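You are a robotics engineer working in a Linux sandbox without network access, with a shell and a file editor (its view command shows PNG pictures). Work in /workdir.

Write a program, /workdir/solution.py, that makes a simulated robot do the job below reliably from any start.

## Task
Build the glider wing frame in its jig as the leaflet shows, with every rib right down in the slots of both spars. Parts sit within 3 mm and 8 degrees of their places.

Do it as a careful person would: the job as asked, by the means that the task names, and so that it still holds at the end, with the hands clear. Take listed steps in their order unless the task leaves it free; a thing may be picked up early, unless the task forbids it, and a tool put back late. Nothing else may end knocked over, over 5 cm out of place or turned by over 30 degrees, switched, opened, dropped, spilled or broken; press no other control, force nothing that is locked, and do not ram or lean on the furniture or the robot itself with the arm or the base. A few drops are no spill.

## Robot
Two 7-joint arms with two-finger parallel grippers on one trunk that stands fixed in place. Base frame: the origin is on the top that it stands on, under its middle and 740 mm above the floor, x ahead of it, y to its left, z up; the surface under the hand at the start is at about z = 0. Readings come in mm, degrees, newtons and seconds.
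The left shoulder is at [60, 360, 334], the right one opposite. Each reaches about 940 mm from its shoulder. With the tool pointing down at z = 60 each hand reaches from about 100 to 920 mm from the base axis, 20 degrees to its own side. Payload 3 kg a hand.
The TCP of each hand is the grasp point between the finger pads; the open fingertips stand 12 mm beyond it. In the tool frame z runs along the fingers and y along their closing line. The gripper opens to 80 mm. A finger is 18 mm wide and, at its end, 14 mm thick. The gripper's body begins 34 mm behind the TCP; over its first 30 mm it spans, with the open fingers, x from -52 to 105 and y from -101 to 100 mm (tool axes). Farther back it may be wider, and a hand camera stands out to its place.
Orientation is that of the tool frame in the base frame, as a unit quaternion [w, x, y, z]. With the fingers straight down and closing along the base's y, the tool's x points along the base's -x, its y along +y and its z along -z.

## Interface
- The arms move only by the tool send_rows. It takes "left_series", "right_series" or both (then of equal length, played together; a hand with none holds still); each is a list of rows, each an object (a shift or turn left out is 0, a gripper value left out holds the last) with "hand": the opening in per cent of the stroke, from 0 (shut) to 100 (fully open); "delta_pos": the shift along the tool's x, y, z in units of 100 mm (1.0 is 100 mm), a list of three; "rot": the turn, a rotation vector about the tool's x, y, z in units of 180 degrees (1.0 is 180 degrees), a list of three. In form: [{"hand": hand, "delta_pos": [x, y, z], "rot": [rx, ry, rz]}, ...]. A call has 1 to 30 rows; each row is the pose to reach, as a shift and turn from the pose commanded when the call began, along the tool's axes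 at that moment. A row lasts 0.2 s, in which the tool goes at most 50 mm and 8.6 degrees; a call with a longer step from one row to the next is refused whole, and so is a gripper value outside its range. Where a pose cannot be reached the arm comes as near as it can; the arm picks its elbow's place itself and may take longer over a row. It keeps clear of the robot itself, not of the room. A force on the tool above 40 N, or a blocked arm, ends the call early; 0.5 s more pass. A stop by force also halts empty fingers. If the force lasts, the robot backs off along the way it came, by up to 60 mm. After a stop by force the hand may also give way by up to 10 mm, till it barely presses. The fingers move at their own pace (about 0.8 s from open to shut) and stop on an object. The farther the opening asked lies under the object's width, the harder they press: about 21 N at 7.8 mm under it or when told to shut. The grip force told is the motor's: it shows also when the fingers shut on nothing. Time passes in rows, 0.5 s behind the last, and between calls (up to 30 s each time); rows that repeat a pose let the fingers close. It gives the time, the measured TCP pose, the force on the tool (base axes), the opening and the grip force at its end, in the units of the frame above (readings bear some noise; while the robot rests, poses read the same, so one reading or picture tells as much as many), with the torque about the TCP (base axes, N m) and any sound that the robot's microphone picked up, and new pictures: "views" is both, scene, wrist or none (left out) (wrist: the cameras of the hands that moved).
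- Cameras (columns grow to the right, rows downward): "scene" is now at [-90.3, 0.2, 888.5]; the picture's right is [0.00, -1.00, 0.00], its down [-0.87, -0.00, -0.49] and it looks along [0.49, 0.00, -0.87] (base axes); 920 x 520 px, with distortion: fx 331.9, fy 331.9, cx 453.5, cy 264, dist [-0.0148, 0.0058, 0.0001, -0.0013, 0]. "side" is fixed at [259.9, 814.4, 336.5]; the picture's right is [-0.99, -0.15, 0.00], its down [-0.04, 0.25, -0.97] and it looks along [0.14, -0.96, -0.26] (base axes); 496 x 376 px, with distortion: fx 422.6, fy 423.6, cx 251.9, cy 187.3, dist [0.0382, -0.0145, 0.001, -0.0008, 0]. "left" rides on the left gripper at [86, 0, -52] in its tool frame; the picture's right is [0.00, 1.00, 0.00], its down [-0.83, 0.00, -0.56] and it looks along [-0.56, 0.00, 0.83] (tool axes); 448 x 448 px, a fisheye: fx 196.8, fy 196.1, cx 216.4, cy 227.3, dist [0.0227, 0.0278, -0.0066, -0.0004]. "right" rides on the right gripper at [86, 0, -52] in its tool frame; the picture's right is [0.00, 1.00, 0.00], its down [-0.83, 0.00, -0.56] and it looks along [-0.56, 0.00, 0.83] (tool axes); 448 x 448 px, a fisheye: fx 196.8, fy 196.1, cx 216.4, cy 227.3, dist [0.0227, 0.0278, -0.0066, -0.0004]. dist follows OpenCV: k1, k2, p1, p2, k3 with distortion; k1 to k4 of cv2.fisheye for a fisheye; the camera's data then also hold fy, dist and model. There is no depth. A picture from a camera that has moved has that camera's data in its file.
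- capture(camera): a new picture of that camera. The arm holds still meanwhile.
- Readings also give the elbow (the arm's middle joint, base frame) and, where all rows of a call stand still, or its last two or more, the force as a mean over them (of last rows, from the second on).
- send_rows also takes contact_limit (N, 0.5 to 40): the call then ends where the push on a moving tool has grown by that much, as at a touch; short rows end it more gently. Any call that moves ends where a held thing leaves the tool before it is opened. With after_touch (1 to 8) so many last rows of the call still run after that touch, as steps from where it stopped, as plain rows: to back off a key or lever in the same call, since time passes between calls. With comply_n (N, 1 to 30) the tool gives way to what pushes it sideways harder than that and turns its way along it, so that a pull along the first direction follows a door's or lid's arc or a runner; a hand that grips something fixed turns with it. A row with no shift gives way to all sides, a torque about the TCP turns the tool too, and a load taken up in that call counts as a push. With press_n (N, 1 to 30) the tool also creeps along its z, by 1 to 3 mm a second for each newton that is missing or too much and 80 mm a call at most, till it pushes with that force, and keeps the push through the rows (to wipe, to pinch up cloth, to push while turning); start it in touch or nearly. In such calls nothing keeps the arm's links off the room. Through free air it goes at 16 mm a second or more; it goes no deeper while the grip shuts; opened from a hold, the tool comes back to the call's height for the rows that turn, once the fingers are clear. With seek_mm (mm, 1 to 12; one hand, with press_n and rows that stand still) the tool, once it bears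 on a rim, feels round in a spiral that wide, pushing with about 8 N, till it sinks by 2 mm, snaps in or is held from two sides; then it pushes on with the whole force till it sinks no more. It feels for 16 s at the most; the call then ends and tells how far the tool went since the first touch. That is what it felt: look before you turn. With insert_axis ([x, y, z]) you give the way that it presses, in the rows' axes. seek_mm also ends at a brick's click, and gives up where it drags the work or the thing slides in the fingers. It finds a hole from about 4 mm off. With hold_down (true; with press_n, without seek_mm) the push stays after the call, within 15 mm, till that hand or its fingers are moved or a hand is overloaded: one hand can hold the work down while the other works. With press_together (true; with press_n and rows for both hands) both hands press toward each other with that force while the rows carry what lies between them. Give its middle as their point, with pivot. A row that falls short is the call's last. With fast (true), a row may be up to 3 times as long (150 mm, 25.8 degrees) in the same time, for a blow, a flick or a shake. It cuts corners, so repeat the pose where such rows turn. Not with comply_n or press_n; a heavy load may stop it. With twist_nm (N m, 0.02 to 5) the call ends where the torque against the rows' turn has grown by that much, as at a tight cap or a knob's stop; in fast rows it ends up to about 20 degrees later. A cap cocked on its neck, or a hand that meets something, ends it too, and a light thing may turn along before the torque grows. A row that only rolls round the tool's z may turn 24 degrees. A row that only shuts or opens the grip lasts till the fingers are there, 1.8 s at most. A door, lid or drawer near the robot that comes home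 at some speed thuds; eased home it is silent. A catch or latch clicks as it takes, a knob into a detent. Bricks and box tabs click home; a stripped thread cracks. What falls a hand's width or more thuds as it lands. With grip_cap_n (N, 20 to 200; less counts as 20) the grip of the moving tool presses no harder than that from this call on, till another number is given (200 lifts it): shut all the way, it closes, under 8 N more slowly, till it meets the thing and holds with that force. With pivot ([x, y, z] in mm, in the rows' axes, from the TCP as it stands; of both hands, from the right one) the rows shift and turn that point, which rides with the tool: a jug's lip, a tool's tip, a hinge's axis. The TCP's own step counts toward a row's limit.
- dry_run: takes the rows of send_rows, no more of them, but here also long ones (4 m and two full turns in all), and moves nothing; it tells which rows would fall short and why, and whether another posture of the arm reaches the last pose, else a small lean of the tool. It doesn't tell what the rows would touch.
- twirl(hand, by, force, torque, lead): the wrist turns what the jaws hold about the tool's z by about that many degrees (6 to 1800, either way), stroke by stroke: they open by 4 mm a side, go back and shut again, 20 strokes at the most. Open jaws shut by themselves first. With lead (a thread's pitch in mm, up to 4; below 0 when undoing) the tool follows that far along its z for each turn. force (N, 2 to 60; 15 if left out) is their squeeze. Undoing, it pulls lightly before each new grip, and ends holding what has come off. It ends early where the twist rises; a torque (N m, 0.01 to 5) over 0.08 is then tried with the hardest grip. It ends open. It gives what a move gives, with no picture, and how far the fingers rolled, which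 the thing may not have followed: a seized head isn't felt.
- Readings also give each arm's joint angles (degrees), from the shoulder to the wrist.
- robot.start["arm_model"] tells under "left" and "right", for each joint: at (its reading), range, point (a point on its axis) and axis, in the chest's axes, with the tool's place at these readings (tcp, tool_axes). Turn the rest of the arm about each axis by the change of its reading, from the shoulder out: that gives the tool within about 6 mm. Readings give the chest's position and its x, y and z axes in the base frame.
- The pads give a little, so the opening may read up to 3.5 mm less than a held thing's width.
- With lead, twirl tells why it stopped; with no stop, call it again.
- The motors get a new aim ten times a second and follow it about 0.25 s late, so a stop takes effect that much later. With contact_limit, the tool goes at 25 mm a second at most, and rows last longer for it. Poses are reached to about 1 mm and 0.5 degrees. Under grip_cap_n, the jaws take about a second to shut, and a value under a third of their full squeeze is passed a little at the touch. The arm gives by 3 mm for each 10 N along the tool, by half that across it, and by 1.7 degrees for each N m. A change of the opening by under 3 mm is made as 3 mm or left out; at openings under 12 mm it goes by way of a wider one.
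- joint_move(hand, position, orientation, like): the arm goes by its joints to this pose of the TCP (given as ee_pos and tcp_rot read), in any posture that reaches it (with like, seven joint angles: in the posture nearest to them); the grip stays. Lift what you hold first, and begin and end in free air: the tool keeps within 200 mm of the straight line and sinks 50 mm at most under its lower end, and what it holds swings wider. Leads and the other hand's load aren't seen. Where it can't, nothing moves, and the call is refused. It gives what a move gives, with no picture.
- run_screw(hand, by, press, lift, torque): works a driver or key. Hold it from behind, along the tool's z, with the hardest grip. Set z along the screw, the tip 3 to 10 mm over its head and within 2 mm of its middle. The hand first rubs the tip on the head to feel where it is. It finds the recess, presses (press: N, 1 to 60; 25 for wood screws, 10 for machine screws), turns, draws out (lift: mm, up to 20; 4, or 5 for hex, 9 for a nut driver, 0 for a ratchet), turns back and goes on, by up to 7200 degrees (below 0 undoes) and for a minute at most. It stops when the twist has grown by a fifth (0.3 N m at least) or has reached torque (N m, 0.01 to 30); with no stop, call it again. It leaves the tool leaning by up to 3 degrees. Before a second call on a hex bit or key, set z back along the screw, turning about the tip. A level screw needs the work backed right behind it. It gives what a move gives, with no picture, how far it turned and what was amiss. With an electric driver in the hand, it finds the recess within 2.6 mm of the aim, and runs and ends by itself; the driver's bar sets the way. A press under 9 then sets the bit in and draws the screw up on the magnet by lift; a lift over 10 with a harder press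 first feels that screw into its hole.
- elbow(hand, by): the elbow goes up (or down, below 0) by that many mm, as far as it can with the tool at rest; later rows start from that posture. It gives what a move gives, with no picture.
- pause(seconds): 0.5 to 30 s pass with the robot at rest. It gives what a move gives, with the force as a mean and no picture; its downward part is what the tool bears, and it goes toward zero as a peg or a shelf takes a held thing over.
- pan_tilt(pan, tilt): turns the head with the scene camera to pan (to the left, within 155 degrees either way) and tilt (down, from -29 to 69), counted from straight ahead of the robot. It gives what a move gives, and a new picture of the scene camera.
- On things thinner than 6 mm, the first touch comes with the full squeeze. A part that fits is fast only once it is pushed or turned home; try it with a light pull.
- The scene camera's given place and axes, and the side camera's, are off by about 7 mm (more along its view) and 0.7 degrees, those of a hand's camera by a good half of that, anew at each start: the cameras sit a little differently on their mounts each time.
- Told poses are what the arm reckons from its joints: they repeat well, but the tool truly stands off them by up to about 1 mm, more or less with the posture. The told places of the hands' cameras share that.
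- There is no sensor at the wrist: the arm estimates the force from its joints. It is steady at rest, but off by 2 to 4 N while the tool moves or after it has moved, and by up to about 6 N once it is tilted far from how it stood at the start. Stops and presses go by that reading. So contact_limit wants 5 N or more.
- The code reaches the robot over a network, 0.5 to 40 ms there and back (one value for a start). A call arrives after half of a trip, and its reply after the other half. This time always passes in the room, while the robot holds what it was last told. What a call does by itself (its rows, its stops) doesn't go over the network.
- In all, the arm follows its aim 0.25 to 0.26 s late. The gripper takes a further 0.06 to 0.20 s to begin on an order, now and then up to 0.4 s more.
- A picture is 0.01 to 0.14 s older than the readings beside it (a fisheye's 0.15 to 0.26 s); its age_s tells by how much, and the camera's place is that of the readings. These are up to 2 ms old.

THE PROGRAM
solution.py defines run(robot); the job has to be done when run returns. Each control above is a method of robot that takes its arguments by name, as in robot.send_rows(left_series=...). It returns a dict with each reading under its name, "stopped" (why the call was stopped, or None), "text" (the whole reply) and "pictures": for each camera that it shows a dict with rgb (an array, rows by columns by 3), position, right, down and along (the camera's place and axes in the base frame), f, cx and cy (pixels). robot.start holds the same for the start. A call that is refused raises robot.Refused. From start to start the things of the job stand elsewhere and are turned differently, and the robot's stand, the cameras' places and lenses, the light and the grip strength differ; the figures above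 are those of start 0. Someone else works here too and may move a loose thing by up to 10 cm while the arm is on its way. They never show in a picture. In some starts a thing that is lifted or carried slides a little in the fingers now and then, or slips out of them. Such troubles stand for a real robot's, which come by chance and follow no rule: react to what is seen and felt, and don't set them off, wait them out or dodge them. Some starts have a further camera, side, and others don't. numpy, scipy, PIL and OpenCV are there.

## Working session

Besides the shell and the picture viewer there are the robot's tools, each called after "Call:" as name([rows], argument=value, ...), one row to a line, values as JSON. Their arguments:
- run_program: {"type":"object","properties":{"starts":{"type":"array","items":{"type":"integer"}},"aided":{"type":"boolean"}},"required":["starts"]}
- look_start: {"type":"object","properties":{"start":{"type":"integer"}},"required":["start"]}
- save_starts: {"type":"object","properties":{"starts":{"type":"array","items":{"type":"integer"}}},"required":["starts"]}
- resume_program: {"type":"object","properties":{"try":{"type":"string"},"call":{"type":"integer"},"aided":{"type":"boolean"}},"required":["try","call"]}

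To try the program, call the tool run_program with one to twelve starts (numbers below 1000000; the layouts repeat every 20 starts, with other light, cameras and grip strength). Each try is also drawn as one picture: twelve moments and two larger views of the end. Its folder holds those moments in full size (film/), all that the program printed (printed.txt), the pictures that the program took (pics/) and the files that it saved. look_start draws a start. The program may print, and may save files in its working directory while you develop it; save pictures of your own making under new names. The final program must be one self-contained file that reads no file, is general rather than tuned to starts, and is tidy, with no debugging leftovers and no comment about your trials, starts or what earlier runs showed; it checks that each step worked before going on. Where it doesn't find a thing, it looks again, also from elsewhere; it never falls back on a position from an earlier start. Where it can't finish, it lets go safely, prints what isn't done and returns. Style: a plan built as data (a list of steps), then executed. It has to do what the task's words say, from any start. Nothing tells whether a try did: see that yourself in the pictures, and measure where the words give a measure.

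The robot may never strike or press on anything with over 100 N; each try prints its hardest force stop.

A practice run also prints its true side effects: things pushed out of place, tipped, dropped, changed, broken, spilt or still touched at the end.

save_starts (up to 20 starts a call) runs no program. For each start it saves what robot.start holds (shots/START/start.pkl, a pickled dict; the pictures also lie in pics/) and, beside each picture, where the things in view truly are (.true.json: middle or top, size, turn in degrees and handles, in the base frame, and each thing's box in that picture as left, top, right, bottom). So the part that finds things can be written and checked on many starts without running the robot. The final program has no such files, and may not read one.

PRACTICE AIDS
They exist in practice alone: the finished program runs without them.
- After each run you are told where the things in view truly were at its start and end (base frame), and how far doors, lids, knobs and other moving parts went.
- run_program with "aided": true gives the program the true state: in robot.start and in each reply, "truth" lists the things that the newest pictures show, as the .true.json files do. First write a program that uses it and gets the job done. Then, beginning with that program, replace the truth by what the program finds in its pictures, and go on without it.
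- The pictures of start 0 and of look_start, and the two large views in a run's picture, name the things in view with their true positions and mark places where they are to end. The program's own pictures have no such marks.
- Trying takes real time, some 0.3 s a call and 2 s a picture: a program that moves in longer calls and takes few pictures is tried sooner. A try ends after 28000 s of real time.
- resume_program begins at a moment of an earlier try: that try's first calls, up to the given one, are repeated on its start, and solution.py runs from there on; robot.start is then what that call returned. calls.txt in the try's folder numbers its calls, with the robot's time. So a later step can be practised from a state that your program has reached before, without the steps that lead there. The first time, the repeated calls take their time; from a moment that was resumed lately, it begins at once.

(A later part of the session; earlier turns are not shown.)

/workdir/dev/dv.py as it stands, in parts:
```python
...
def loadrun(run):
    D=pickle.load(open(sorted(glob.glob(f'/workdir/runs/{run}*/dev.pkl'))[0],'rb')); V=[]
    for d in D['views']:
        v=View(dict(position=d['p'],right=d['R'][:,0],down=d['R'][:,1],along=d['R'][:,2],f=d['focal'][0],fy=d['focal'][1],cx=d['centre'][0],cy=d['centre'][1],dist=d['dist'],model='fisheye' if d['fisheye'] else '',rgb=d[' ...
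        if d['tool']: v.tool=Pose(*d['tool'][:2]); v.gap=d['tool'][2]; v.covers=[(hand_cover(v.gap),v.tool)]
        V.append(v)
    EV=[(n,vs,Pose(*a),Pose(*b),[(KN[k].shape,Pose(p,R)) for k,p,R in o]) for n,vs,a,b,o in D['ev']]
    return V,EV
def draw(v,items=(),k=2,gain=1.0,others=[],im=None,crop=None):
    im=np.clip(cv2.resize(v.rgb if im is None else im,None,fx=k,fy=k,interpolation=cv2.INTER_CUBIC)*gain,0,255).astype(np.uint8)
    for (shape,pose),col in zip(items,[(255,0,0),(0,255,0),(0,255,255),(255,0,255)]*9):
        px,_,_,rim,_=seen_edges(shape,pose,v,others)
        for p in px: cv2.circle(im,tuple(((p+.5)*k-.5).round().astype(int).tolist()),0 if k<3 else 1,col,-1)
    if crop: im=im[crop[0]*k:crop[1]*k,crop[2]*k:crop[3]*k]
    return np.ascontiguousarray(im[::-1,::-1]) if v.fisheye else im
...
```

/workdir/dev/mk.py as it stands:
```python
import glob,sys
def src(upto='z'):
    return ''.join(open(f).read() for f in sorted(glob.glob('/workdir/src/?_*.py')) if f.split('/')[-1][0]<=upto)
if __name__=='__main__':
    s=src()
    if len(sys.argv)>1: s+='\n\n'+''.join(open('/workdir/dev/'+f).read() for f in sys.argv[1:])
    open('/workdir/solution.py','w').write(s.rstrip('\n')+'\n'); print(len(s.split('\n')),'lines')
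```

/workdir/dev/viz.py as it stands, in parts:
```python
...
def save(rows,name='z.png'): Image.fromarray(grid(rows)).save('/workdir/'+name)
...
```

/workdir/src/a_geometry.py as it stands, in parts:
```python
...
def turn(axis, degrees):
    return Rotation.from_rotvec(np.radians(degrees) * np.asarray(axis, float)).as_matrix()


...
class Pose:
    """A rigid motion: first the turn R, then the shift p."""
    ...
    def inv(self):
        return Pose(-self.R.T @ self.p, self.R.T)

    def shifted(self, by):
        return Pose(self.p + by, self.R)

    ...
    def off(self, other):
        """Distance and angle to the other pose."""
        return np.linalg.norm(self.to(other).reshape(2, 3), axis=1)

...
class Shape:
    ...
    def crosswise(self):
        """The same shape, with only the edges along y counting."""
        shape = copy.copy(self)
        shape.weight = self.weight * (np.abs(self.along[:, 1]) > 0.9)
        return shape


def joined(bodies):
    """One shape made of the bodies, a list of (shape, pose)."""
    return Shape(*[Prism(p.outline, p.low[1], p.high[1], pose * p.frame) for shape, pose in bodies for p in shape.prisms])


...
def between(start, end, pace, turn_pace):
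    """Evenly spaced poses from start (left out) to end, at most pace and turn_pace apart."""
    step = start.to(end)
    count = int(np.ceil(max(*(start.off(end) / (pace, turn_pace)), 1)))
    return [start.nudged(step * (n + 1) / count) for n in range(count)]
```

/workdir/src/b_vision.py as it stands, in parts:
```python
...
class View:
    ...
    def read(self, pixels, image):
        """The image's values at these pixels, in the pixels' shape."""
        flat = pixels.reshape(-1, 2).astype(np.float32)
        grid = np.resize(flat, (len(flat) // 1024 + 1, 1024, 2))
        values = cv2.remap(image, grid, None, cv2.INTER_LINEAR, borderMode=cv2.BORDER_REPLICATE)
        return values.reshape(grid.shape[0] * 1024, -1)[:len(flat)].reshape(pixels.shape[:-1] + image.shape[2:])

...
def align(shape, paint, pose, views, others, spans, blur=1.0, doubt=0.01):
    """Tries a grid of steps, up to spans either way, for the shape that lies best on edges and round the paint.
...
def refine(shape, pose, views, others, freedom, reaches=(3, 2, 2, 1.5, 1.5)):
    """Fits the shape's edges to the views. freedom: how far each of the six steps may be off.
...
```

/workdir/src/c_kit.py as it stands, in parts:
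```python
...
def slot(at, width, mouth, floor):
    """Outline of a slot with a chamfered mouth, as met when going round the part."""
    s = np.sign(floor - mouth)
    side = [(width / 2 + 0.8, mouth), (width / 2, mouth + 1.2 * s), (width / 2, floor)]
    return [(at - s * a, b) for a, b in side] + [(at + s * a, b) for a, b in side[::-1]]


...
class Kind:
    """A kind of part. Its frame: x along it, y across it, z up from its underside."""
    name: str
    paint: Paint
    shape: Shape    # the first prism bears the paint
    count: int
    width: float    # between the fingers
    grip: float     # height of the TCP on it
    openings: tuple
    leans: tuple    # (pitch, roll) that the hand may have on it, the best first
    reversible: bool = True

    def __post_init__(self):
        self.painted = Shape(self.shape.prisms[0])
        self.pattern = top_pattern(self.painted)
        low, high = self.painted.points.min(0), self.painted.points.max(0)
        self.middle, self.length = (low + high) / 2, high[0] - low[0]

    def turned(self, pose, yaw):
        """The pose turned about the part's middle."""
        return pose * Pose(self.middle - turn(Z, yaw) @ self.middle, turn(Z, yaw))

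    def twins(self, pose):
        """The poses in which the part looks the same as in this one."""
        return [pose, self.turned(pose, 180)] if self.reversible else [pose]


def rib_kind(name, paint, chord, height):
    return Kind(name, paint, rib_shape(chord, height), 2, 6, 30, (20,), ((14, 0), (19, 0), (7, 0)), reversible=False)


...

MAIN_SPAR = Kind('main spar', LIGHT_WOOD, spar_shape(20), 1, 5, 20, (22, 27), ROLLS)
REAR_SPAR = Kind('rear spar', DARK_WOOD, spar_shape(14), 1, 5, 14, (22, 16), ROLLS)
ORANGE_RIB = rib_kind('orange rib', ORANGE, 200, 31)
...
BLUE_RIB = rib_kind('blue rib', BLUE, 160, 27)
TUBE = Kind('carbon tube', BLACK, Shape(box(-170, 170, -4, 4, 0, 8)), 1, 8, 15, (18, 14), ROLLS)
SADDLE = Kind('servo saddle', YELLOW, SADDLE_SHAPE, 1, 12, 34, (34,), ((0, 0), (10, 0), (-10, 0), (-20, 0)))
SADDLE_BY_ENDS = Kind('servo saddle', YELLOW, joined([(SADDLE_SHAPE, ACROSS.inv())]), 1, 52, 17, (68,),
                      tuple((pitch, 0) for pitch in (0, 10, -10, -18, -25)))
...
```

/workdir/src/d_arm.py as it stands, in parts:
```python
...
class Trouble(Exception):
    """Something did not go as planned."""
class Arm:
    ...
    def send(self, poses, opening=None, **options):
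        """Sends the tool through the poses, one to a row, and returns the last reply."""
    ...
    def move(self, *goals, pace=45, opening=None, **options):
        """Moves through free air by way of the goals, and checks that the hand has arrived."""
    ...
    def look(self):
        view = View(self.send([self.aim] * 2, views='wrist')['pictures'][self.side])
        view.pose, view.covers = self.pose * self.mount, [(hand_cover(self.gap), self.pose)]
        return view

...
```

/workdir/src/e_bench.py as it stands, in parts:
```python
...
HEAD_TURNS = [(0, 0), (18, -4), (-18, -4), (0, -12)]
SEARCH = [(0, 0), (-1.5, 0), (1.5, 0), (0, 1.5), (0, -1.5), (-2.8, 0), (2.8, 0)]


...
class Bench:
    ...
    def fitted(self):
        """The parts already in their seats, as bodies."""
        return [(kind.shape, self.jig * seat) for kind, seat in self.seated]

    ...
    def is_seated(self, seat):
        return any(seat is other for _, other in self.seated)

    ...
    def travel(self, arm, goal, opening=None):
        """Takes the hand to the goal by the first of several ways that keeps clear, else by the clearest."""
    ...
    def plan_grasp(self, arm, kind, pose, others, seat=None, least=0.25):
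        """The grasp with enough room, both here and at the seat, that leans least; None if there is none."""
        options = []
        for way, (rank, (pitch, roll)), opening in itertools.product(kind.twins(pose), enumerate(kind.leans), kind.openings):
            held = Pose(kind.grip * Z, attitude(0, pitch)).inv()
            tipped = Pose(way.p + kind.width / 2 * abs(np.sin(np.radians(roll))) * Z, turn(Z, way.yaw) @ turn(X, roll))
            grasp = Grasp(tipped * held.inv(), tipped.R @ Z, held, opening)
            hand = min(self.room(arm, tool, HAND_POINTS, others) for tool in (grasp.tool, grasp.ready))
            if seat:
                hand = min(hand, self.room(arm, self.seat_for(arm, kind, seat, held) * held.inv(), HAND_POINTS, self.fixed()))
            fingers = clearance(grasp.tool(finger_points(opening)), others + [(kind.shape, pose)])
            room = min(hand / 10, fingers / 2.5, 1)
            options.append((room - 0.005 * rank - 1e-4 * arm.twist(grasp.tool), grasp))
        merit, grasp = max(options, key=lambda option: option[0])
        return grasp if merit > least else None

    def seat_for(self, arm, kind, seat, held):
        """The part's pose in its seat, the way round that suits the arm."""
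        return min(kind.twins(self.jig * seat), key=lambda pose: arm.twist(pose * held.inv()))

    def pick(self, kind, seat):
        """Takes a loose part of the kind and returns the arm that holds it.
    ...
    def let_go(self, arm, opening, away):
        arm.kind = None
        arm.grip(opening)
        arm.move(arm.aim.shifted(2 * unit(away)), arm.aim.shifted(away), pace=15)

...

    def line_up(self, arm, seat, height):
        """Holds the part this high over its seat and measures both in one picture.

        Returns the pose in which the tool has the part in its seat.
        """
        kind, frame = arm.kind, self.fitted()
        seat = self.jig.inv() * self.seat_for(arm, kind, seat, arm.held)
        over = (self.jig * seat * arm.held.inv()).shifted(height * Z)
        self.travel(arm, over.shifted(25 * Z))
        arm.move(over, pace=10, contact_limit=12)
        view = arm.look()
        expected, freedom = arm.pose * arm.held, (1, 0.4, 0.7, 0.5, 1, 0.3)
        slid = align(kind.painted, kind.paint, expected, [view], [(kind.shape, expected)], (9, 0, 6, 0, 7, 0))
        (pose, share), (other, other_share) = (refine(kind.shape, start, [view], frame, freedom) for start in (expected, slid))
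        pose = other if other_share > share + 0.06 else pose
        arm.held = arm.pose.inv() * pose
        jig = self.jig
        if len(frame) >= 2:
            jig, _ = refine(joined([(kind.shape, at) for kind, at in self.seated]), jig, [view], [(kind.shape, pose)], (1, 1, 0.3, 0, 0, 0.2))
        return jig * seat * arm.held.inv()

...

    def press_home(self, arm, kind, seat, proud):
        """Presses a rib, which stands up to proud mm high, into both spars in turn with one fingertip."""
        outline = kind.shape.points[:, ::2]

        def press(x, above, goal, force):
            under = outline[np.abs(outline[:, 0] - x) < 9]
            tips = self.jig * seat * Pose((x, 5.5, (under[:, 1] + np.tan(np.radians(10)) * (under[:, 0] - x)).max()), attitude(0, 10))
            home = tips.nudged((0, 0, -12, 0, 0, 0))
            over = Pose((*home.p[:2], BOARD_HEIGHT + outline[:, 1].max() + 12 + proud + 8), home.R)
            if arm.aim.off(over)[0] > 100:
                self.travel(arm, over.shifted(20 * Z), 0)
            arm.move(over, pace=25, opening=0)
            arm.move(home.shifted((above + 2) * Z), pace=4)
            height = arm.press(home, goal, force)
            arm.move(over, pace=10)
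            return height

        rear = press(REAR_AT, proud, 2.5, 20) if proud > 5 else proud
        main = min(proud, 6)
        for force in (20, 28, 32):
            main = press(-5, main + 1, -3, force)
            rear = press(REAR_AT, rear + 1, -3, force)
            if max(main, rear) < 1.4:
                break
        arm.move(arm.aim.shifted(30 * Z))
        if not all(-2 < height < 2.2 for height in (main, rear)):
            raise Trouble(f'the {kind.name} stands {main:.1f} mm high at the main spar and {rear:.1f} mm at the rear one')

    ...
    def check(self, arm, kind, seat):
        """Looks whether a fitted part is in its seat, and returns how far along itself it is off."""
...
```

```bash
cd /workdir; cp -r src /tmp/src_bak2; python - <<'EOF'
p='src/e_bench.py'; s=open(p).read()
a=s.index("    def line_up(self"); b=s.index("    def press_home(self")
s=s[:a]+'''    def level(self, arm, seat):
        """Rests the held rib on top of both spars, beside its slots. That undoes a swing in the fingers and tells its height there."""
        rest = self.jig * seat * Pose((9, 12 * np.sign(seat.p[1]), 19.4), turn(Y, 5.5))
        home = rest * arm.held.inv()
        self.travel(arm, home.shifted(35 * Z))
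        arm.move(home.shifted(10 * Z), pace=6, contact_limit=12)
        height = arm.press(home, -5, 8)
        arm.held = home.shifted(height * Z).inv() * rest
        arm.move(arm.aim.shifted(20 * Z), pace=10)

    def line_up(self, arm, seat, height, slack):
        """Holds the part this high over its seat and measures both in one picture. slack: how far it may have moved in the fingers.

        Returns the pose in which the tool has the part in its seat.
        """
        kind, frame, jig = arm.kind, self.fitted(), self.jig
        seat = jig.inv() * self.seat_for(arm, kind, seat, arm.held)
        over = (jig * seat * arm.held.inv()).shifted(height * Z)
        if arm.aim.off(over)[0] > 40:
            self.travel(arm, over.shifted(25 * Z))
        arm.move(over, pace=10, contact_limit=12)
        view, pose = arm.look(), arm.pose * arm.held
        pose = align(kind.painted.crosswise(), kind.paint, pose, [view], [(kind.shape, pose)], slack, doubt=0.1)
        pose, _ = refine(kind.shape, pose, [view], frame, np.maximum(np.multiply(slack, 0.12), (0, 0.4, 0.3, 0.5, 0.2, 0.3)))
        arm.held = arm.pose.inv() * pose
        if len(frame) >= 2:
            jig, _ = refine(joined([(other.shape, at) for other, at in self.seated]), jig, [view], [(kind.shape, pose)], (1, 1, 0.3, 0, 0, 0.2))
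        return jig * seat * arm.held.inv()

    def feel_in(self, arm, home, height, goal, good, force, search):
        """Lowers the held part from the height toward goal, and feels about while it sticks above good. Returns the height reached."""
        for offset in search:
            spot = home.shifted(self.jig.R @ (*offset, 0))
            arm.send(between(arm.aim, spot.shifted(height * Z), 3, 8) + [spot.shifted(height * Z)])
            height = arm.press(spot, goal, force)
            if height < good:
                break
        return height

    def insert(self, arm, seat, clear, force):
        """Lowers a part that fits loosely from the height clear into its seat."""
        for _ in range(3):
            home = self.line_up(arm, seat, clear + 8, (9, 0, 6, 0, 7, 0))
            if self.feel_in(arm, home, clear + 2, -3, 1.5, force, SEARCH) < 1.5:
                return
            arm.send(between(arm.aim, home.shifted((clear + 20) * Z), 5, 8))
        raise Trouble(f'the {arm.kind.name} does not go into its seat')

    def start_rib(self, arm, seat):
        """Starts the held rib, nose down, in the main spar's slot. Once in there it is not drawn back: the spar would come along."""
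        for _ in range(3):
            self.level(arm, seat)
            home = self.line_up(arm, seat * Pose(R=turn(Y, -6)), 28, (8, 0, 0, 0, 0, 0))
            if self.feel_in(arm, home, 22, 5.5, 6.8, 18, SEARCH + SEARCH_ALONG) < 17:
                return
            arm.send(between(arm.aim, home.shifted(40 * Z), 5, 8))
        raise Trouble(f'the {arm.kind.name} does not go into its slot')

    def release(self, arm, seat, away):
        """Leaves the held part in its seat."""
        self.seated.append((arm.kind, seat))
        self.last_arm = arm
        self.let_go(arm, max(13, 1.6 * arm.kind.width), away * Z)

    def lay(self, kind, seat, clear, force):
        """Fits a spar, the tube or the saddle, which goes home while it is held."""
        if not self.is_seated(seat):
            arm = self.pick(kind, seat)
            self.insert(arm, seat, clear, force)
            self.release(arm, seat, 50)
        return self.check(self.last_arm, kind, seat)

    def slot_in(self, kind, seat):
        """Fits a rib, which is started while it is held and then pressed home."""
        if not self.is_seated(seat):
            arm = self.pick(kind, seat)
            self.start_rib(arm, seat)
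            self.release(arm, seat, 20)
        self.press_home(self.last_arm, kind, seat, 13)

'''+s[b:]
s=s.replace("(-2.8, 0), (2.8, 0)]\n","(-3, 0), (3, 0)]\nSEARCH_ALONG = [(-4.5, 0), (4.5, 0), (-6, 0), (6, 0)]\n")
s=s.replace("Pose(kind.grip * Z, ","Pose(kind.grip, ")
open(p,'w').write(s)
p='src/c_kit.py'; s=open(p).read()
s=s.replace("    grip: float     # height of the TCP on it","    grip: tuple     # where the TCP is on it")
s=s.replace("2, 6, 30, (20,)","2, 6, (3.5, 0, 30), (20,)").replace("1, 5, 20, (22, 27)","1, 5, (0, 0, 20), (22, 27)").replace("1, 5, 14, (22, 16)","1, 5, (0, 0, 14), (22, 16)")
s=s.replace("1, 8, 15, (18, 14)","1, 8, (0, 0, 15), (18, 14)").replace("1, 12, 34, (34,)","1, 12, (0, 0, 34), (34,)").replace("1, 52, 17, (68,)","1, 52, (0, 0, 17), (68,)")
open(p,'w').write(s)
EOF
grep -n "grip" src/c_kit.py | head; grep -n -A60 "STEP carbon" runs/036_start1/log.txt | cut -c1-210 | grep -v "stock" | head -60
```

```text
113:    grip: tuple     # where the TCP is on it
204: 809.4 STEP carbon tube into the notches call 608 cpu 33
205- 816.7     refine carbon tube v [36] [427.9 -62.9   3.7][ -0.   -0.  -89.8] step [ 0.09  0.13  0.1  -0.02 -0.   -0.05] share 0.61
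206- 816.7     refine carbon tube v [36] [424.5 -55.1  10.2][ 0.   0.  90.3] step [-0.01 -0.23  0.25  0.04  0.   -0.03] share 0.67
207- 816.7     refine carbon tube v [36] [420.9 -88.6  17.3][ 0.  -0.  90.3] step [ 0.16 -0.14  0.21  0.03 -0.01 -0.1 ] share 0.61
208- 816.7     grasp ('[424.5 -55.1  25.2][  0.   -0.  -89.7]', 18)
209- 822.3     refine carbon tube v [37] [427.  -55.1  10.2][ 0. -0. 91.] step [-0.   -0.48 -0.    0.   -0.    0.29] share 0.29
210- 822.3     grasp ('[427.  -55.1  25.2][  0.  -0. -89.]', 18)
211- 826.6     refine carbon tube v [38] [427.9 -63.4   3.3][ 0.1  0.  90.3] step [-0.34 -0.05  0.04  0.02  0.01  0.06] share 0.75
212- 826.6     refine carbon tube v [38] [429.8 -68.2  -0.6][ 0.   0.  90.3] step [-0.16  0.23  0.22  0.01  0.01  0.04] share 0.88
213- 826.6     refine carbon tube v [38] [ 428.3 -154.8    3.8][ 0.  -0.  90.4] step [-0.05 -0.33 -0.04  0.02 -0.    0.  ] share 0.61
214- 826.6     grasp ('[434.7 -68.2  14.9][-19.    0.  -89.7]', 18)
215- 832.2     refine carbon tube v [39] [429.4 -68.2  -0.6][ 0.   0.  90.2] step [-0.   -0.03  0.    0.02  0.01 -0.02] share 0.78
216- 832.2     grasp ('[435.3 -68.2  14.8][-23.   -0.  -89.8]', 18)
217- 835.7    ## call 620 stopped in row 5 (left hand): the force on the tool changed by as much as was asked; the commanded pose now lies on the row's line, as far along as the tool got []
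218- 835.7 TROUBLE the left hand did not arrive (stopped in row 5 (left hand): the force on the tool changed by as much as was asked; the commanded pose now lies on the row's line, as far along as the tool got)
221: 843.9 STEP carbon tube into the notches call 624 cpu 38
222- 849.1     refine carbon tube v [40] [427.9 -63.9   3.2][ -0.    0.  -89.7] step [ 0.01  0.14  0.33 -0.01  0.   -0.1 ] share 0.70
223- 849.1     refine carbon tube v [40] [429.8 -68.3  -0.5][ 0.  -0.  90.3] step [ 0.1   0.15  0.29  0.01 -0.    0.04] share 0.89
224- 849.1     refine carbon tube v [40] [ 431.  -165.4   -1.5][ 0.   0.  90.4] step [ 0.09 -0.13  0.12  0.01  0.    0.01] share 0.65
225- 849.1     grasp ('[434.7 -68.3  15. ][-19.    0.  -89.7]', 18)
226- 854.5     refine carbon tube v [41] [429.  -68.3  -0.5][ 0.   0.  90.1] step [-0.   -0.03  0.    0.02  0.01 -0.01] share 0.77
227- 854.5     grasp ('[434.9 -68.3  14.9][-23.   -0.  -89.9]', 18)
228- 858.1    ## call 630 stopped in row 5 (left hand): the force on the tool changed by as much as was asked; the commanded pose now lies on the row's line, as far along as the tool got []
229- 858.1 TROUBLE the left hand did not arrive (stopped in row 5 (left hand): the force on the tool changed by as much as was asked; the commanded pose now lies on the row's line, as far along as the tool got)
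232: 868.4 STEP carbon tube into the notches call 636 cpu 42
233- 873.7     refine carbon tube v [42] [427.8 -62.2   4.1][ -0.    0.  -89.8] step [ 0.02  0.22  0.12 -0.03  0.    0.02] share 0.63
234- 873.7     refine carbon tube v [42] [430.  -67.4  -0.3][ 0.  -0.  90.3] step [ 0.16  0.06  0.06  0.01 -0.01 -0.02] share 0.78
235- 873.7     refine carbon tube v [42] [422.2 -85.4  15. ][ 0.  -0.  90.3] step [ 0.15 -0.18  0.01  0.03 -0.01 -0.03] share 0.64
236- 873.7     grasp ('[434.8 -67.4  15.2][-19.   -0.  -89.7]', 18)
237- 879.2     refine carbon tube v [43] [429.3 -67.4  -0.3][ 0.   0.  90.2] step [-0.   -0.07  0.    0.02  0.01  0.  ] share 0.77
238- 879.2     grasp ('[434.2 -67.4  15.2][-19.   -0.  -89.8]', 18)
239- 882.7    ## call 642 stopped in row 5 (left hand): the force on the tool changed by as much as was asked; the commanded pose now lies on the row's line, as far along as the tool got []
240- 882.7 TROUBLE the left hand did not arrive (stopped in row 5 (left hand): the force on the tool changed by as much as was asked; the commanded pose now lies on the row's line, as far along as the tool got)
243: 892.1 STEP carbon tube into the notches call 648 cpu 46
244- 897.4     refine carbon tube v [44] [427.4 -62.3   4.5][ -0.   -0.  -89.7] step [ 0.05  0.16  0.11 -0.01 -0.    0.  ] share 0.65
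245- 897.4     refine carbon tube v [44] [430.1 -68.3  -0.5][ 0.   0.  90.3] step [-0.19  0.16  0.2   0.01  0.01  0.03] share 0.88
246- 897.4     refine carbon tube v [44] [ 431.9 -166.8   -2.9][ 0.   0.  90.4] step [ 0.17  0.23  0.55  0.    0.01 -0.02] share 0.62
247- 897.4     grasp ('[435.  -68.2  14.9][-19.    0.  -89.7]', 18)
248- 902.8     refine carbon tube v [45] [429.5 -68.3  -0.5][ 0.   0.  90.2] step [-0.   -0.05 -0.    0.01  0.    0.01] share 0.78
249- 902.8     grasp ('[434.3 -68.2  14.9][-19.    0.  -89.8]', 18)
250- 906.3    ## call 654 stopped in row 5 (left hand): the force on the tool changed by as much as was asked; the commanded pose now lies on the row's line, as far along as the tool got []
251- 906.3 TROUBLE the left hand did not arrive (stopped in row 5 (left hand): the force on the tool changed by as much as was asked; the commanded pose now lies on the row's line, as far along as the tool got)
252- 906.3 STEP hands clear call 654 cpu 48
253- 912.4 END cpu 48
```

```bash
cd /workdir; sed -n '298,406p' runs/036_start19/log.txt | grep -v "stock\|refine servo saddle v .* share 0.[0-4]" | cut -c1-200; awk '$1>=752 && $1<=766' runs/036_start19/trace.txt | cut -c1-230
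```

```text
 950.1 STEP servo saddle astride the rear spar call 746 cpu 37
 956.1     refine servo saddle v [43] [ 626.5 -228.5   -0.4][ 0.  0. 12.] step [ 0.41  0.73 -1.22  0.03  0.    0.23] share 0.70
 956.1     grasp None
 956.1     grasp ('[ 626.5 -228.5   16.6][  0. -10. 102.]', 68)
 956.1     grasp None
 956.1     grasp None
 956.1     grasp None
 956.1     grasp None
 956.1     grasp None
 956.1     grasp None
 956.1     grasp None
 956.1     grasp None
 956.1     grasp None
 956.1     grasp None
 956.1     grasp None
 956.1     grasp None
 956.1     grasp None
 956.1     grasp ('[ 626.2 -278.5   33.6][  0.  10. -30.]', 34)
 956.1     grasp None
 956.1     grasp ('[ 626.2 -278.5   33.6][  0. -10.  30.]', 34)
 956.1     grasp ('[ 626.2 -278.5   33.6][ 0. -0. 54.]', 34)
 968.0   took servo saddle gap 51.7 slip [0.37 0.   0.05 0.   0.21 0.  ] call 754
 970.2    ## call 755 stopped in row 4 (right hand): the arm was blocked (forearm on something outside); the commanded pose is now the measured one ['the right forearm leant on something, up to 31 N']
 970.2 TROUBLE the right hand did not arrive (stopped in row 4 (right hand): the arm was blocked (forearm on something outside); the commanded pose is now the measured one)
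 984.0 STEP servo saddle astride the rear spar call 762 cpu 40
 987.3     refine servo saddle v [44] [ 628.8 -228.4   -0.8][ 0.1 -0.  10.9] step [ 0.06 -0.05 -0.16  0.08 -0.    0.01] share 0.68
 987.3     grasp None
 987.3     grasp ('[ 628.8 -228.4   16.2][  0.  -10.  100.9]', 68)
 987.3     grasp None
 987.3     grasp None
 987.3     grasp None
 987.3     grasp None
 987.3     grasp None
 987.3     grasp None
 987.3     grasp None
 987.3     grasp None
 987.3     grasp None
 987.3     grasp None
 987.3     grasp None
 987.3     grasp None
 987.3     grasp None
 987.3     grasp ('[ 628.5 -278.4   33.2][  0.   10.  -31.1]', 34)
 987.3     grasp None
 987.3     grasp ('[ 628.5 -278.4   33.2][  0.  -10.   28.9]', 34)
 987.3     grasp ('[ 628.5 -278.4   33.2][ 0.  -0.  52.9]', 34)
 993.6    ## call 765 stopped in row 15 (right hand): the arm was blocked (forearm on something outside); the commanded pose is now the measured one ['the right forearm leant on something, up to 38 N'
 993.6 TROUBLE the right hand did not arrive (stopped in row 15 (right hand): the arm was blocked (forearm on something outside); the commanded pose is now the measured one)
1003.2 STEP servo saddle astride the rear spar call 771 cpu 44
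1010.0     refine servo saddle v [45] [ 626.3 -229.9    0.1][ 0.1 -0.  12.7] step [-0.14 -1.55 -1.17  0.08 -0.02 -1.88] share 0.65
1010.0     refine servo saddle v [45] [ 626.5 -230.    -0. ][ 0.1 -0.  12.1] step [-0.05 -0.69 -0.87  0.09 -0.03  0.28] share 0.68
1010.0     grasp None
1010.0     grasp ('[ 626.5 -230.    17. ][  0.  -10.  102.1]', 68)
1010.0     grasp None
1010.0     grasp None
1010.0     grasp None
1010.0     grasp None
1010.0     grasp None
1010.0     grasp None
1010.0     grasp None
1010.0     grasp None
1010.0     grasp None
1010.0     grasp ('[ 626.2 -280.    34. ][ 0.  -0.   0.1]', 34)
1010.0     grasp ('[ 626.2 -280.    34. ][  0.  -10.   24.1]', 34)
1022.9   took servo saddle gap 51.5 slip [ 0.24  0.   -0.5   0.    0.12  0.  ] call 778
1035.0     refine servo saddle v [46] [ 627.1 -277.    -1.4][ 0.  -0.  11.7] step [ 0.19  0.25 -0.25 -0.08  0.01 -0.34] share 0.65
1035.0     refine servo saddle v [46] [ 627.1 -277.3   -1.1][-0.1  0.  11.8] step [ 0.22  0.74 -0.73 -0.08  0.01 -0.16] share 0.66
1035.0     grasp ('[ 627.1 -277.3   32.9][  0.  -20.   11.8]', 34)
1039.1     refine servo saddle v [47] [ 627.4 -279.1   -1.1][-0.1  0.  11.4] step [-0.02  0.22  0.   -0.03 -0.    0.13] share 0.57
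1039.1     grasp ('[ 627.4 -279.1   32.9][  0.  -20.   11.4]', 34)
1046.2   took servo saddle gap 12.5 slip [ 0.26  0.   -0.02  0.   -0.21  0.  ] call 791
1051.8     refine servo saddle v [48] [317.4 -54.9  42. ][ 0.1 -0.1 89.3] step [-0.12 -0.02  0.05  0.3  -0.17 -0.06] share 0.73
1051.8     refine frame v [48] [254.6 -54.6   9. ][ 0.  0. -1.] step [ 0.36  0.31  0.04 -0.    0.   -0.6 ] share 0.78
1051.8   home [316.4 -54.9  41.4][ -0.3 -19.6  89.2] gap 12.5 call 794
1056.8     press 316,-55 -> 25.1 | 26.4/11 25.6/18 25.1/21 25.5/3 | xy [1.85 0.1 ]
1064.1     press 315,-55 -> 21.4 | 25.6/6 24.8/16 24.4/18 23.5/18 22.5/19 21.4/22 22.3/-2 | xy [ 1.95 -0.71]
1068.4     press 318,-55 -> 21.1 | 21.6/7 21.3/18 21.1/21 21.7/-1 | xy [1.55 0.11]
1073.0     press 316,-53 -> 20.7 | 21.8/5 21.5/15 20.7/20 21.2/-2 | xy [ 1.94 -0.3 ]
1078.7     press 316,-56 -> 19.1 | 21.1/6 20.6/16 20.1/20 19.1/22 19.5/1 | xy [ 1.76 -0.6 ]
1084.3     press 314,-55 -> 18.7 | 20.8/3 20.5/12 19.0/20 18.7/22 19.2/-5 | xy [ 1.55 -0.22]
1088.9     press 319,-55 -> 18.0 | 18.2/9 18.0/19 18.0/22 18.3/2 | xy [ 1.45 -0.09]
1094.2     refine frame v [49] [254.4 -54.3   9.1][ 0.   0.  -0.9] step [ 0.13  0.61  0.09 -0.    0.   -0.52] share 0.82
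1094.2   home [316.3 -57.4  42.8][ -0.3 -12.4  89.3] gap 12.5 call 838
1107.2     press 316,-57 -> -0.4 | 24.6/-1 21.7/-1 18.5/-0 15.4/0 12.5/1 9.4/1 6.8/1 3.5/0 1.0/-0 0.3/4 -0.1/8 -0.4/21 0.1/0 | xy [0.69 1.26]
1113.3     refine servo saddle v [50] [316.6 -53.6   8.8][ 0.7 -0.  89.6] step [-0.09 -0.34 -0.24  0.68 -0.03 -0.  ] share 0.71
1113.3   check servo saddle off 1.7
1113.3 STEP hands clear call 856 cpu 49
752 right 965.6 [627.3, -228.4, 16.5] [-0.055, 0.773, -0.628, -0.07] elbow [324.0, -389.9, 524.1] [-13.7, 40.8, 23.8, 117.2, -11.8, 26.2, -86.2] [0.8, 0.5, 2.0] 51.7
753 right 966.9 [626.4, -229.0, 30.9] [-0.055, 0.773, -0.628, -0.07] elbow [316.8, -391.0, 533.2] [-14.5, 38.8, 24.8, 118.1, -11.1, 27.4, -86.4] [1.3, 0.3, 1.1] 51.7
754 right 968.0 [627.9, -228.6, 61.7] [-0.057, 0.773, -0.628, -0.069] elbow [302.0, -390.9, 551.0] [-16.1, 35.0, 26.8, 119.1, -9.7, 30.1, -87.0] [1.8, -0.6, 1.4] 51.7
755 right 970.2 [628.1, -259.5, 63.5] [-0.043, 0.881, -0.466, -0.074] elbow [301.1, -404.0, 550.1] [-19.3, 35.1, 27.4, 117.5, -11.5, 35.7, -110.3] [1.2, -0.1, -0.5] 51.7
756 right 972.1 [631.1, -264.1, 98.4] [-0.043, 0.881, -0.466, -0.074] elbow [284.1, -404.1, 567.0] [-21.4, 31.1, 29.5, 117.6, -9.4, 39.6, -111.6] [0.5, -0.4, 2.6] 51.7
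757 right 973.3 [626.8, -228.2, 60.7] [-0.056, 0.774, -0.627, -0.068] elbow [300.9, -383.1, 553.2] [-13.6, 34.3, 24.4, 119.4, -6.8, 29.7, -89.1] [1.0, -1.8, 1.5] 51.7
758 right 976.6 [628.0, -228.5, 16.7] [-0.057, 0.775, -0.626, -0.067] elbow [323.0, -381.9, 526.0] [-11.5, 40.2, 21.8, 117.4, -9.0, 25.7, -88.3] [1.5, 0.8, 0.3] 51.7
759 right 978.4 [628.0, -228.4, 16.6] [-0.055, 0.774, -0.627, -0.07] elbow [324.2, -383.0, 526.0] [-11.6, 40.3, 21.9, 117.2, -8.9, 26.2, -88.4] [1.2, 0.5, 0.5] 67.6
760 right 979.7 [627.6, -228.4, 61.4] [-0.055, 0.774, -0.627, -0.069] elbow [301.0, -384.0, 553.0] [-13.8, 34.3, 24.6, 119.2, -7.0, 30.1, -89.0] [1.8, 0.2, -0.6] 67.6
761 right 982.8 [517.8, -396.4, 259.4] [0.001, 0.004, 1.0, 0.003] elbow [90.0, -350.9, 659.0] [-17.2, -9.8, 12.5, 141.1, 3.2, 48.5, -6.6] [1.4, 0.0, 2.7] 67.6
763 right 986.4 [672.5, -318.1, 80.7] [-0.122, 0.093, 0.988, 0.011] elbow [320.0, -379.0, 530.1] [-8.0, 38.7, 12.5, 100.0, -5.6, 56.0, 17.2] [0.3, 1.4, 1.9] 33.6
764 right 987.3 [671.8, -318.1, 80.6] [-0.121, 0.093, 0.988, 0.011] elbow [320.0, -379.0, 531.1] [-8.1, 38.5, 12.5, 100.4, -5.5, 55.6, 17.1] [-0.4, 0.8, 1.5] 33.6
765 right 993.6 [635.9, -236.7, 66.7] [0.033, -0.679, 0.731, 0.057] elbow [304.1, -406.9, 546.0] [-20.8, 36.5, 31.1, 117.3, -19.3, 32.9, -64.0] [0.5, -0.9, 1.9] 67.6
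766 right 995.5 [636.5, -240.8, 101.5] [0.033, -0.679, 0.731, 0.057] elbow [285.8, -408.1, 565.0] [-23.4, 32.3, 33.8, 118.2, -16.7, 36.2, -65.8] [-0.2, 1.3, 0.1] 67.6
```

```bash
cd /workdir; python - <<'EOF'
import re,glob,ast
for f in sorted(glob.glob('runs/03[56]*/trace.txt')):
    for side,s in (('right',-1),('left',1)):
        R=[]
        for l in open(f):
            if side not in l: continue
            g=[ast.literal_eval(x) for x in re.findall(r'\[[^\]]*\]',l)]
            R.append((s*g[2][1],int(l.split()[0]),g[0],g[2],g[3][:3]))
        R.sort(reverse=True); print(f[5:16],side,R[0][1:], 'j3 range',min(r[4][2] for r in R),max(r[4][2] for r in R))
EOF
ls shots/19/pics
```

```text
035_start0/ right (137, [333.6, -399.5, 37.3], [184.9, -377.1, 634.9], [-6.9, 8.2, -1.4]) j3 range -8.2 55.3
035_start0/ left (414, [518.9, 285.3, 259.7], [94.9, 359.1, 658.9], [15.1, -8.5, -5.9]) j3 range -5.9 48.0
035_start8/ right (720, [606.6, -423.2, 79.4], [283.0, -401.0, 568.9], [-11.9, 29.3, 4.4]) j3 range -6.8 39.5
035_start8/ left (424, [518.8, 236.4, 259.2], [105.1, 356.1, 658.0], [26.8, -7.0, -11.7]) j3 range -11.7 31.4
036_start1/ right (136, [335.7, -400.7, 38.5], [185.1, -373.1, 635.0], [-2.3, 8.1, -5.5]) j3 range -6.1 52.7
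036_start1/ left (2, [508.5, 291.6, 259.4], [83.9, 353.9, 660.1], [5.9, -10.4, 2.7]) j3 range 2.7 51.5
036_start12 right (698, [617.4, -383.1, 35.9], [296.2, -388.0, 558.0], [-8.9, 32.0, 5.9]) j3 range -4.1 53.5
036_start12 left (349, [519.3, 284.7, 259.2], [96.0, 359.0, 658.9], [14.7, -8.4, -5.4]) j3 range -5.4 49.9
036_start14 right (581, [632.3, -455.8, 74.0], [297.0, -422.1, 550.1], [-18.0, 34.1, 10.3]) j3 range -4.3 62.1
036_start14 left (256, [520.8, 235.2, 259.1], [106.1, 352.1, 656.9], [21.5, -6.4, -6.4]) j3 range -6.4 31.5
036_start19 right (766, [636.5, -240.8, 101.5], [285.8, -408.1, 565.0], [-23.4, 32.3, 33.8]) j3 range -16.0 66.7
036_start19 left (518, [523.2, 282.0, 257.3], [100.2, 356.1, 658.0], [13.9, -7.5, -4.4]) j3 range -4.4 46.2
000_left.json
000_left.png
000_left.true.json
000_right.json
000_right.png
000_right.true.json
000_scene.json
000_scene.png
000_scene.true.json
000_side.json
000_side.png
000_side.true.json
```

View /workdir/runs/036_start19/film.png

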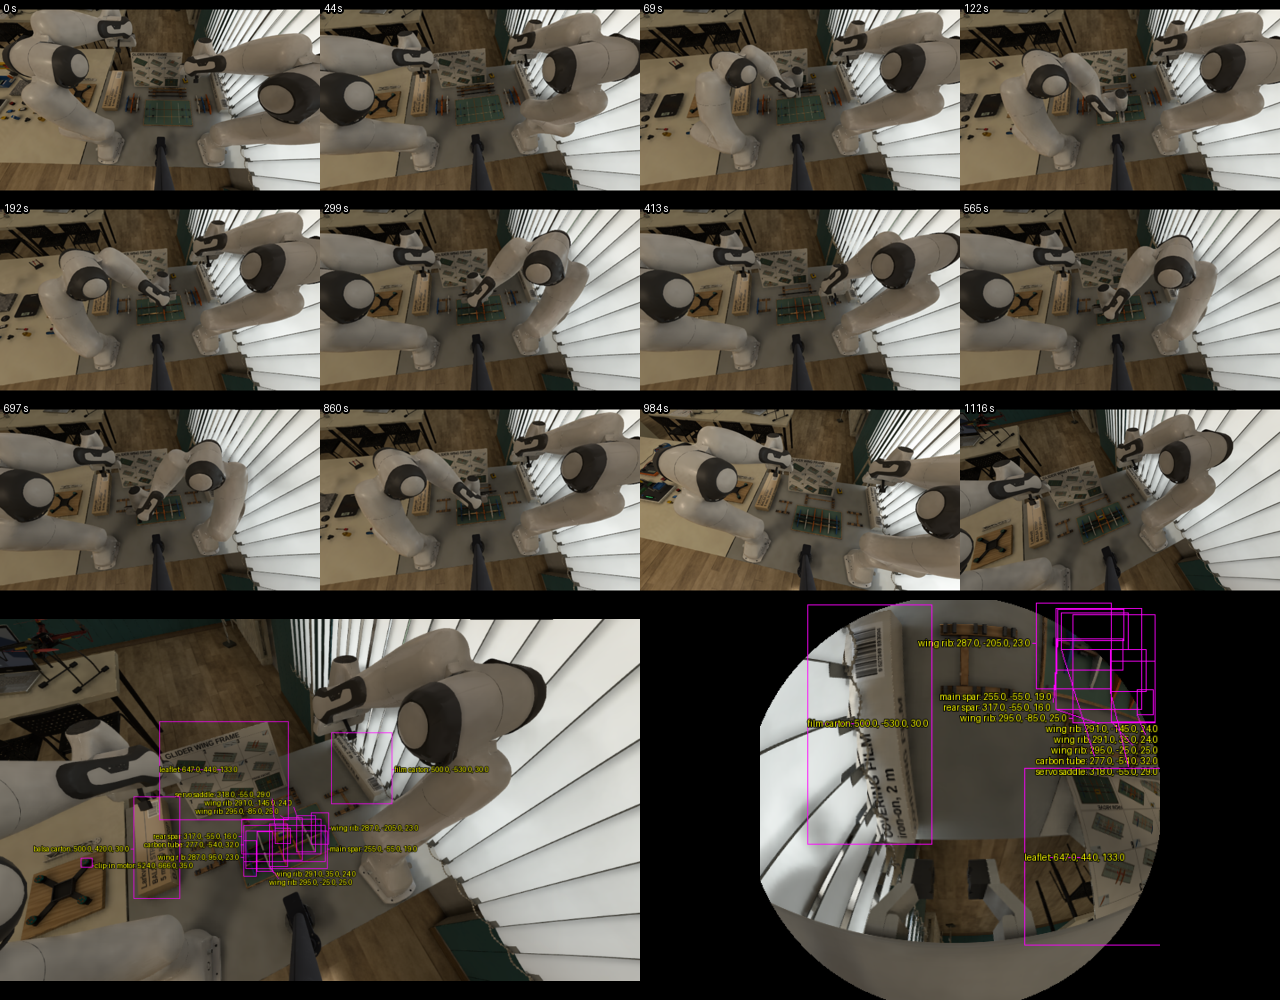

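```bash
cd /workdir/dev; cat > t9.py <<'EOF'
from dv import *
ims=[]
for run in ('036_start19','036_start12','036_start14','035_start0','035_start8'):
    V,EV=loadrun(run)
    for i,(n,vs,a,b,o) in enumerate(EV):
        if n=='servo saddle' and i+1<len(EV) and EV[i+1][1]==vs and EV[i-1][1]!=vs and V[vs[0]].gap<14:
            v=V[vs[0]]; k=SADDLE
            p=align(k.painted.crosswise(),k.paint,a,[v],[(k.shape,a)],(9,0,6,0,7,0),doubt=0.1)
            q,sh=refine(k.shape,p,[v],o,(1,.4,.7,.5,1,.3))
            ims.append(draw(v,[(k.shape,a),(k.shape,q)],k=4,crop=(200,360,155,280),gain=1.5))
save([ims[:4],ims[4:]])
EOF
python t9.py
```

```text
(no output)
```

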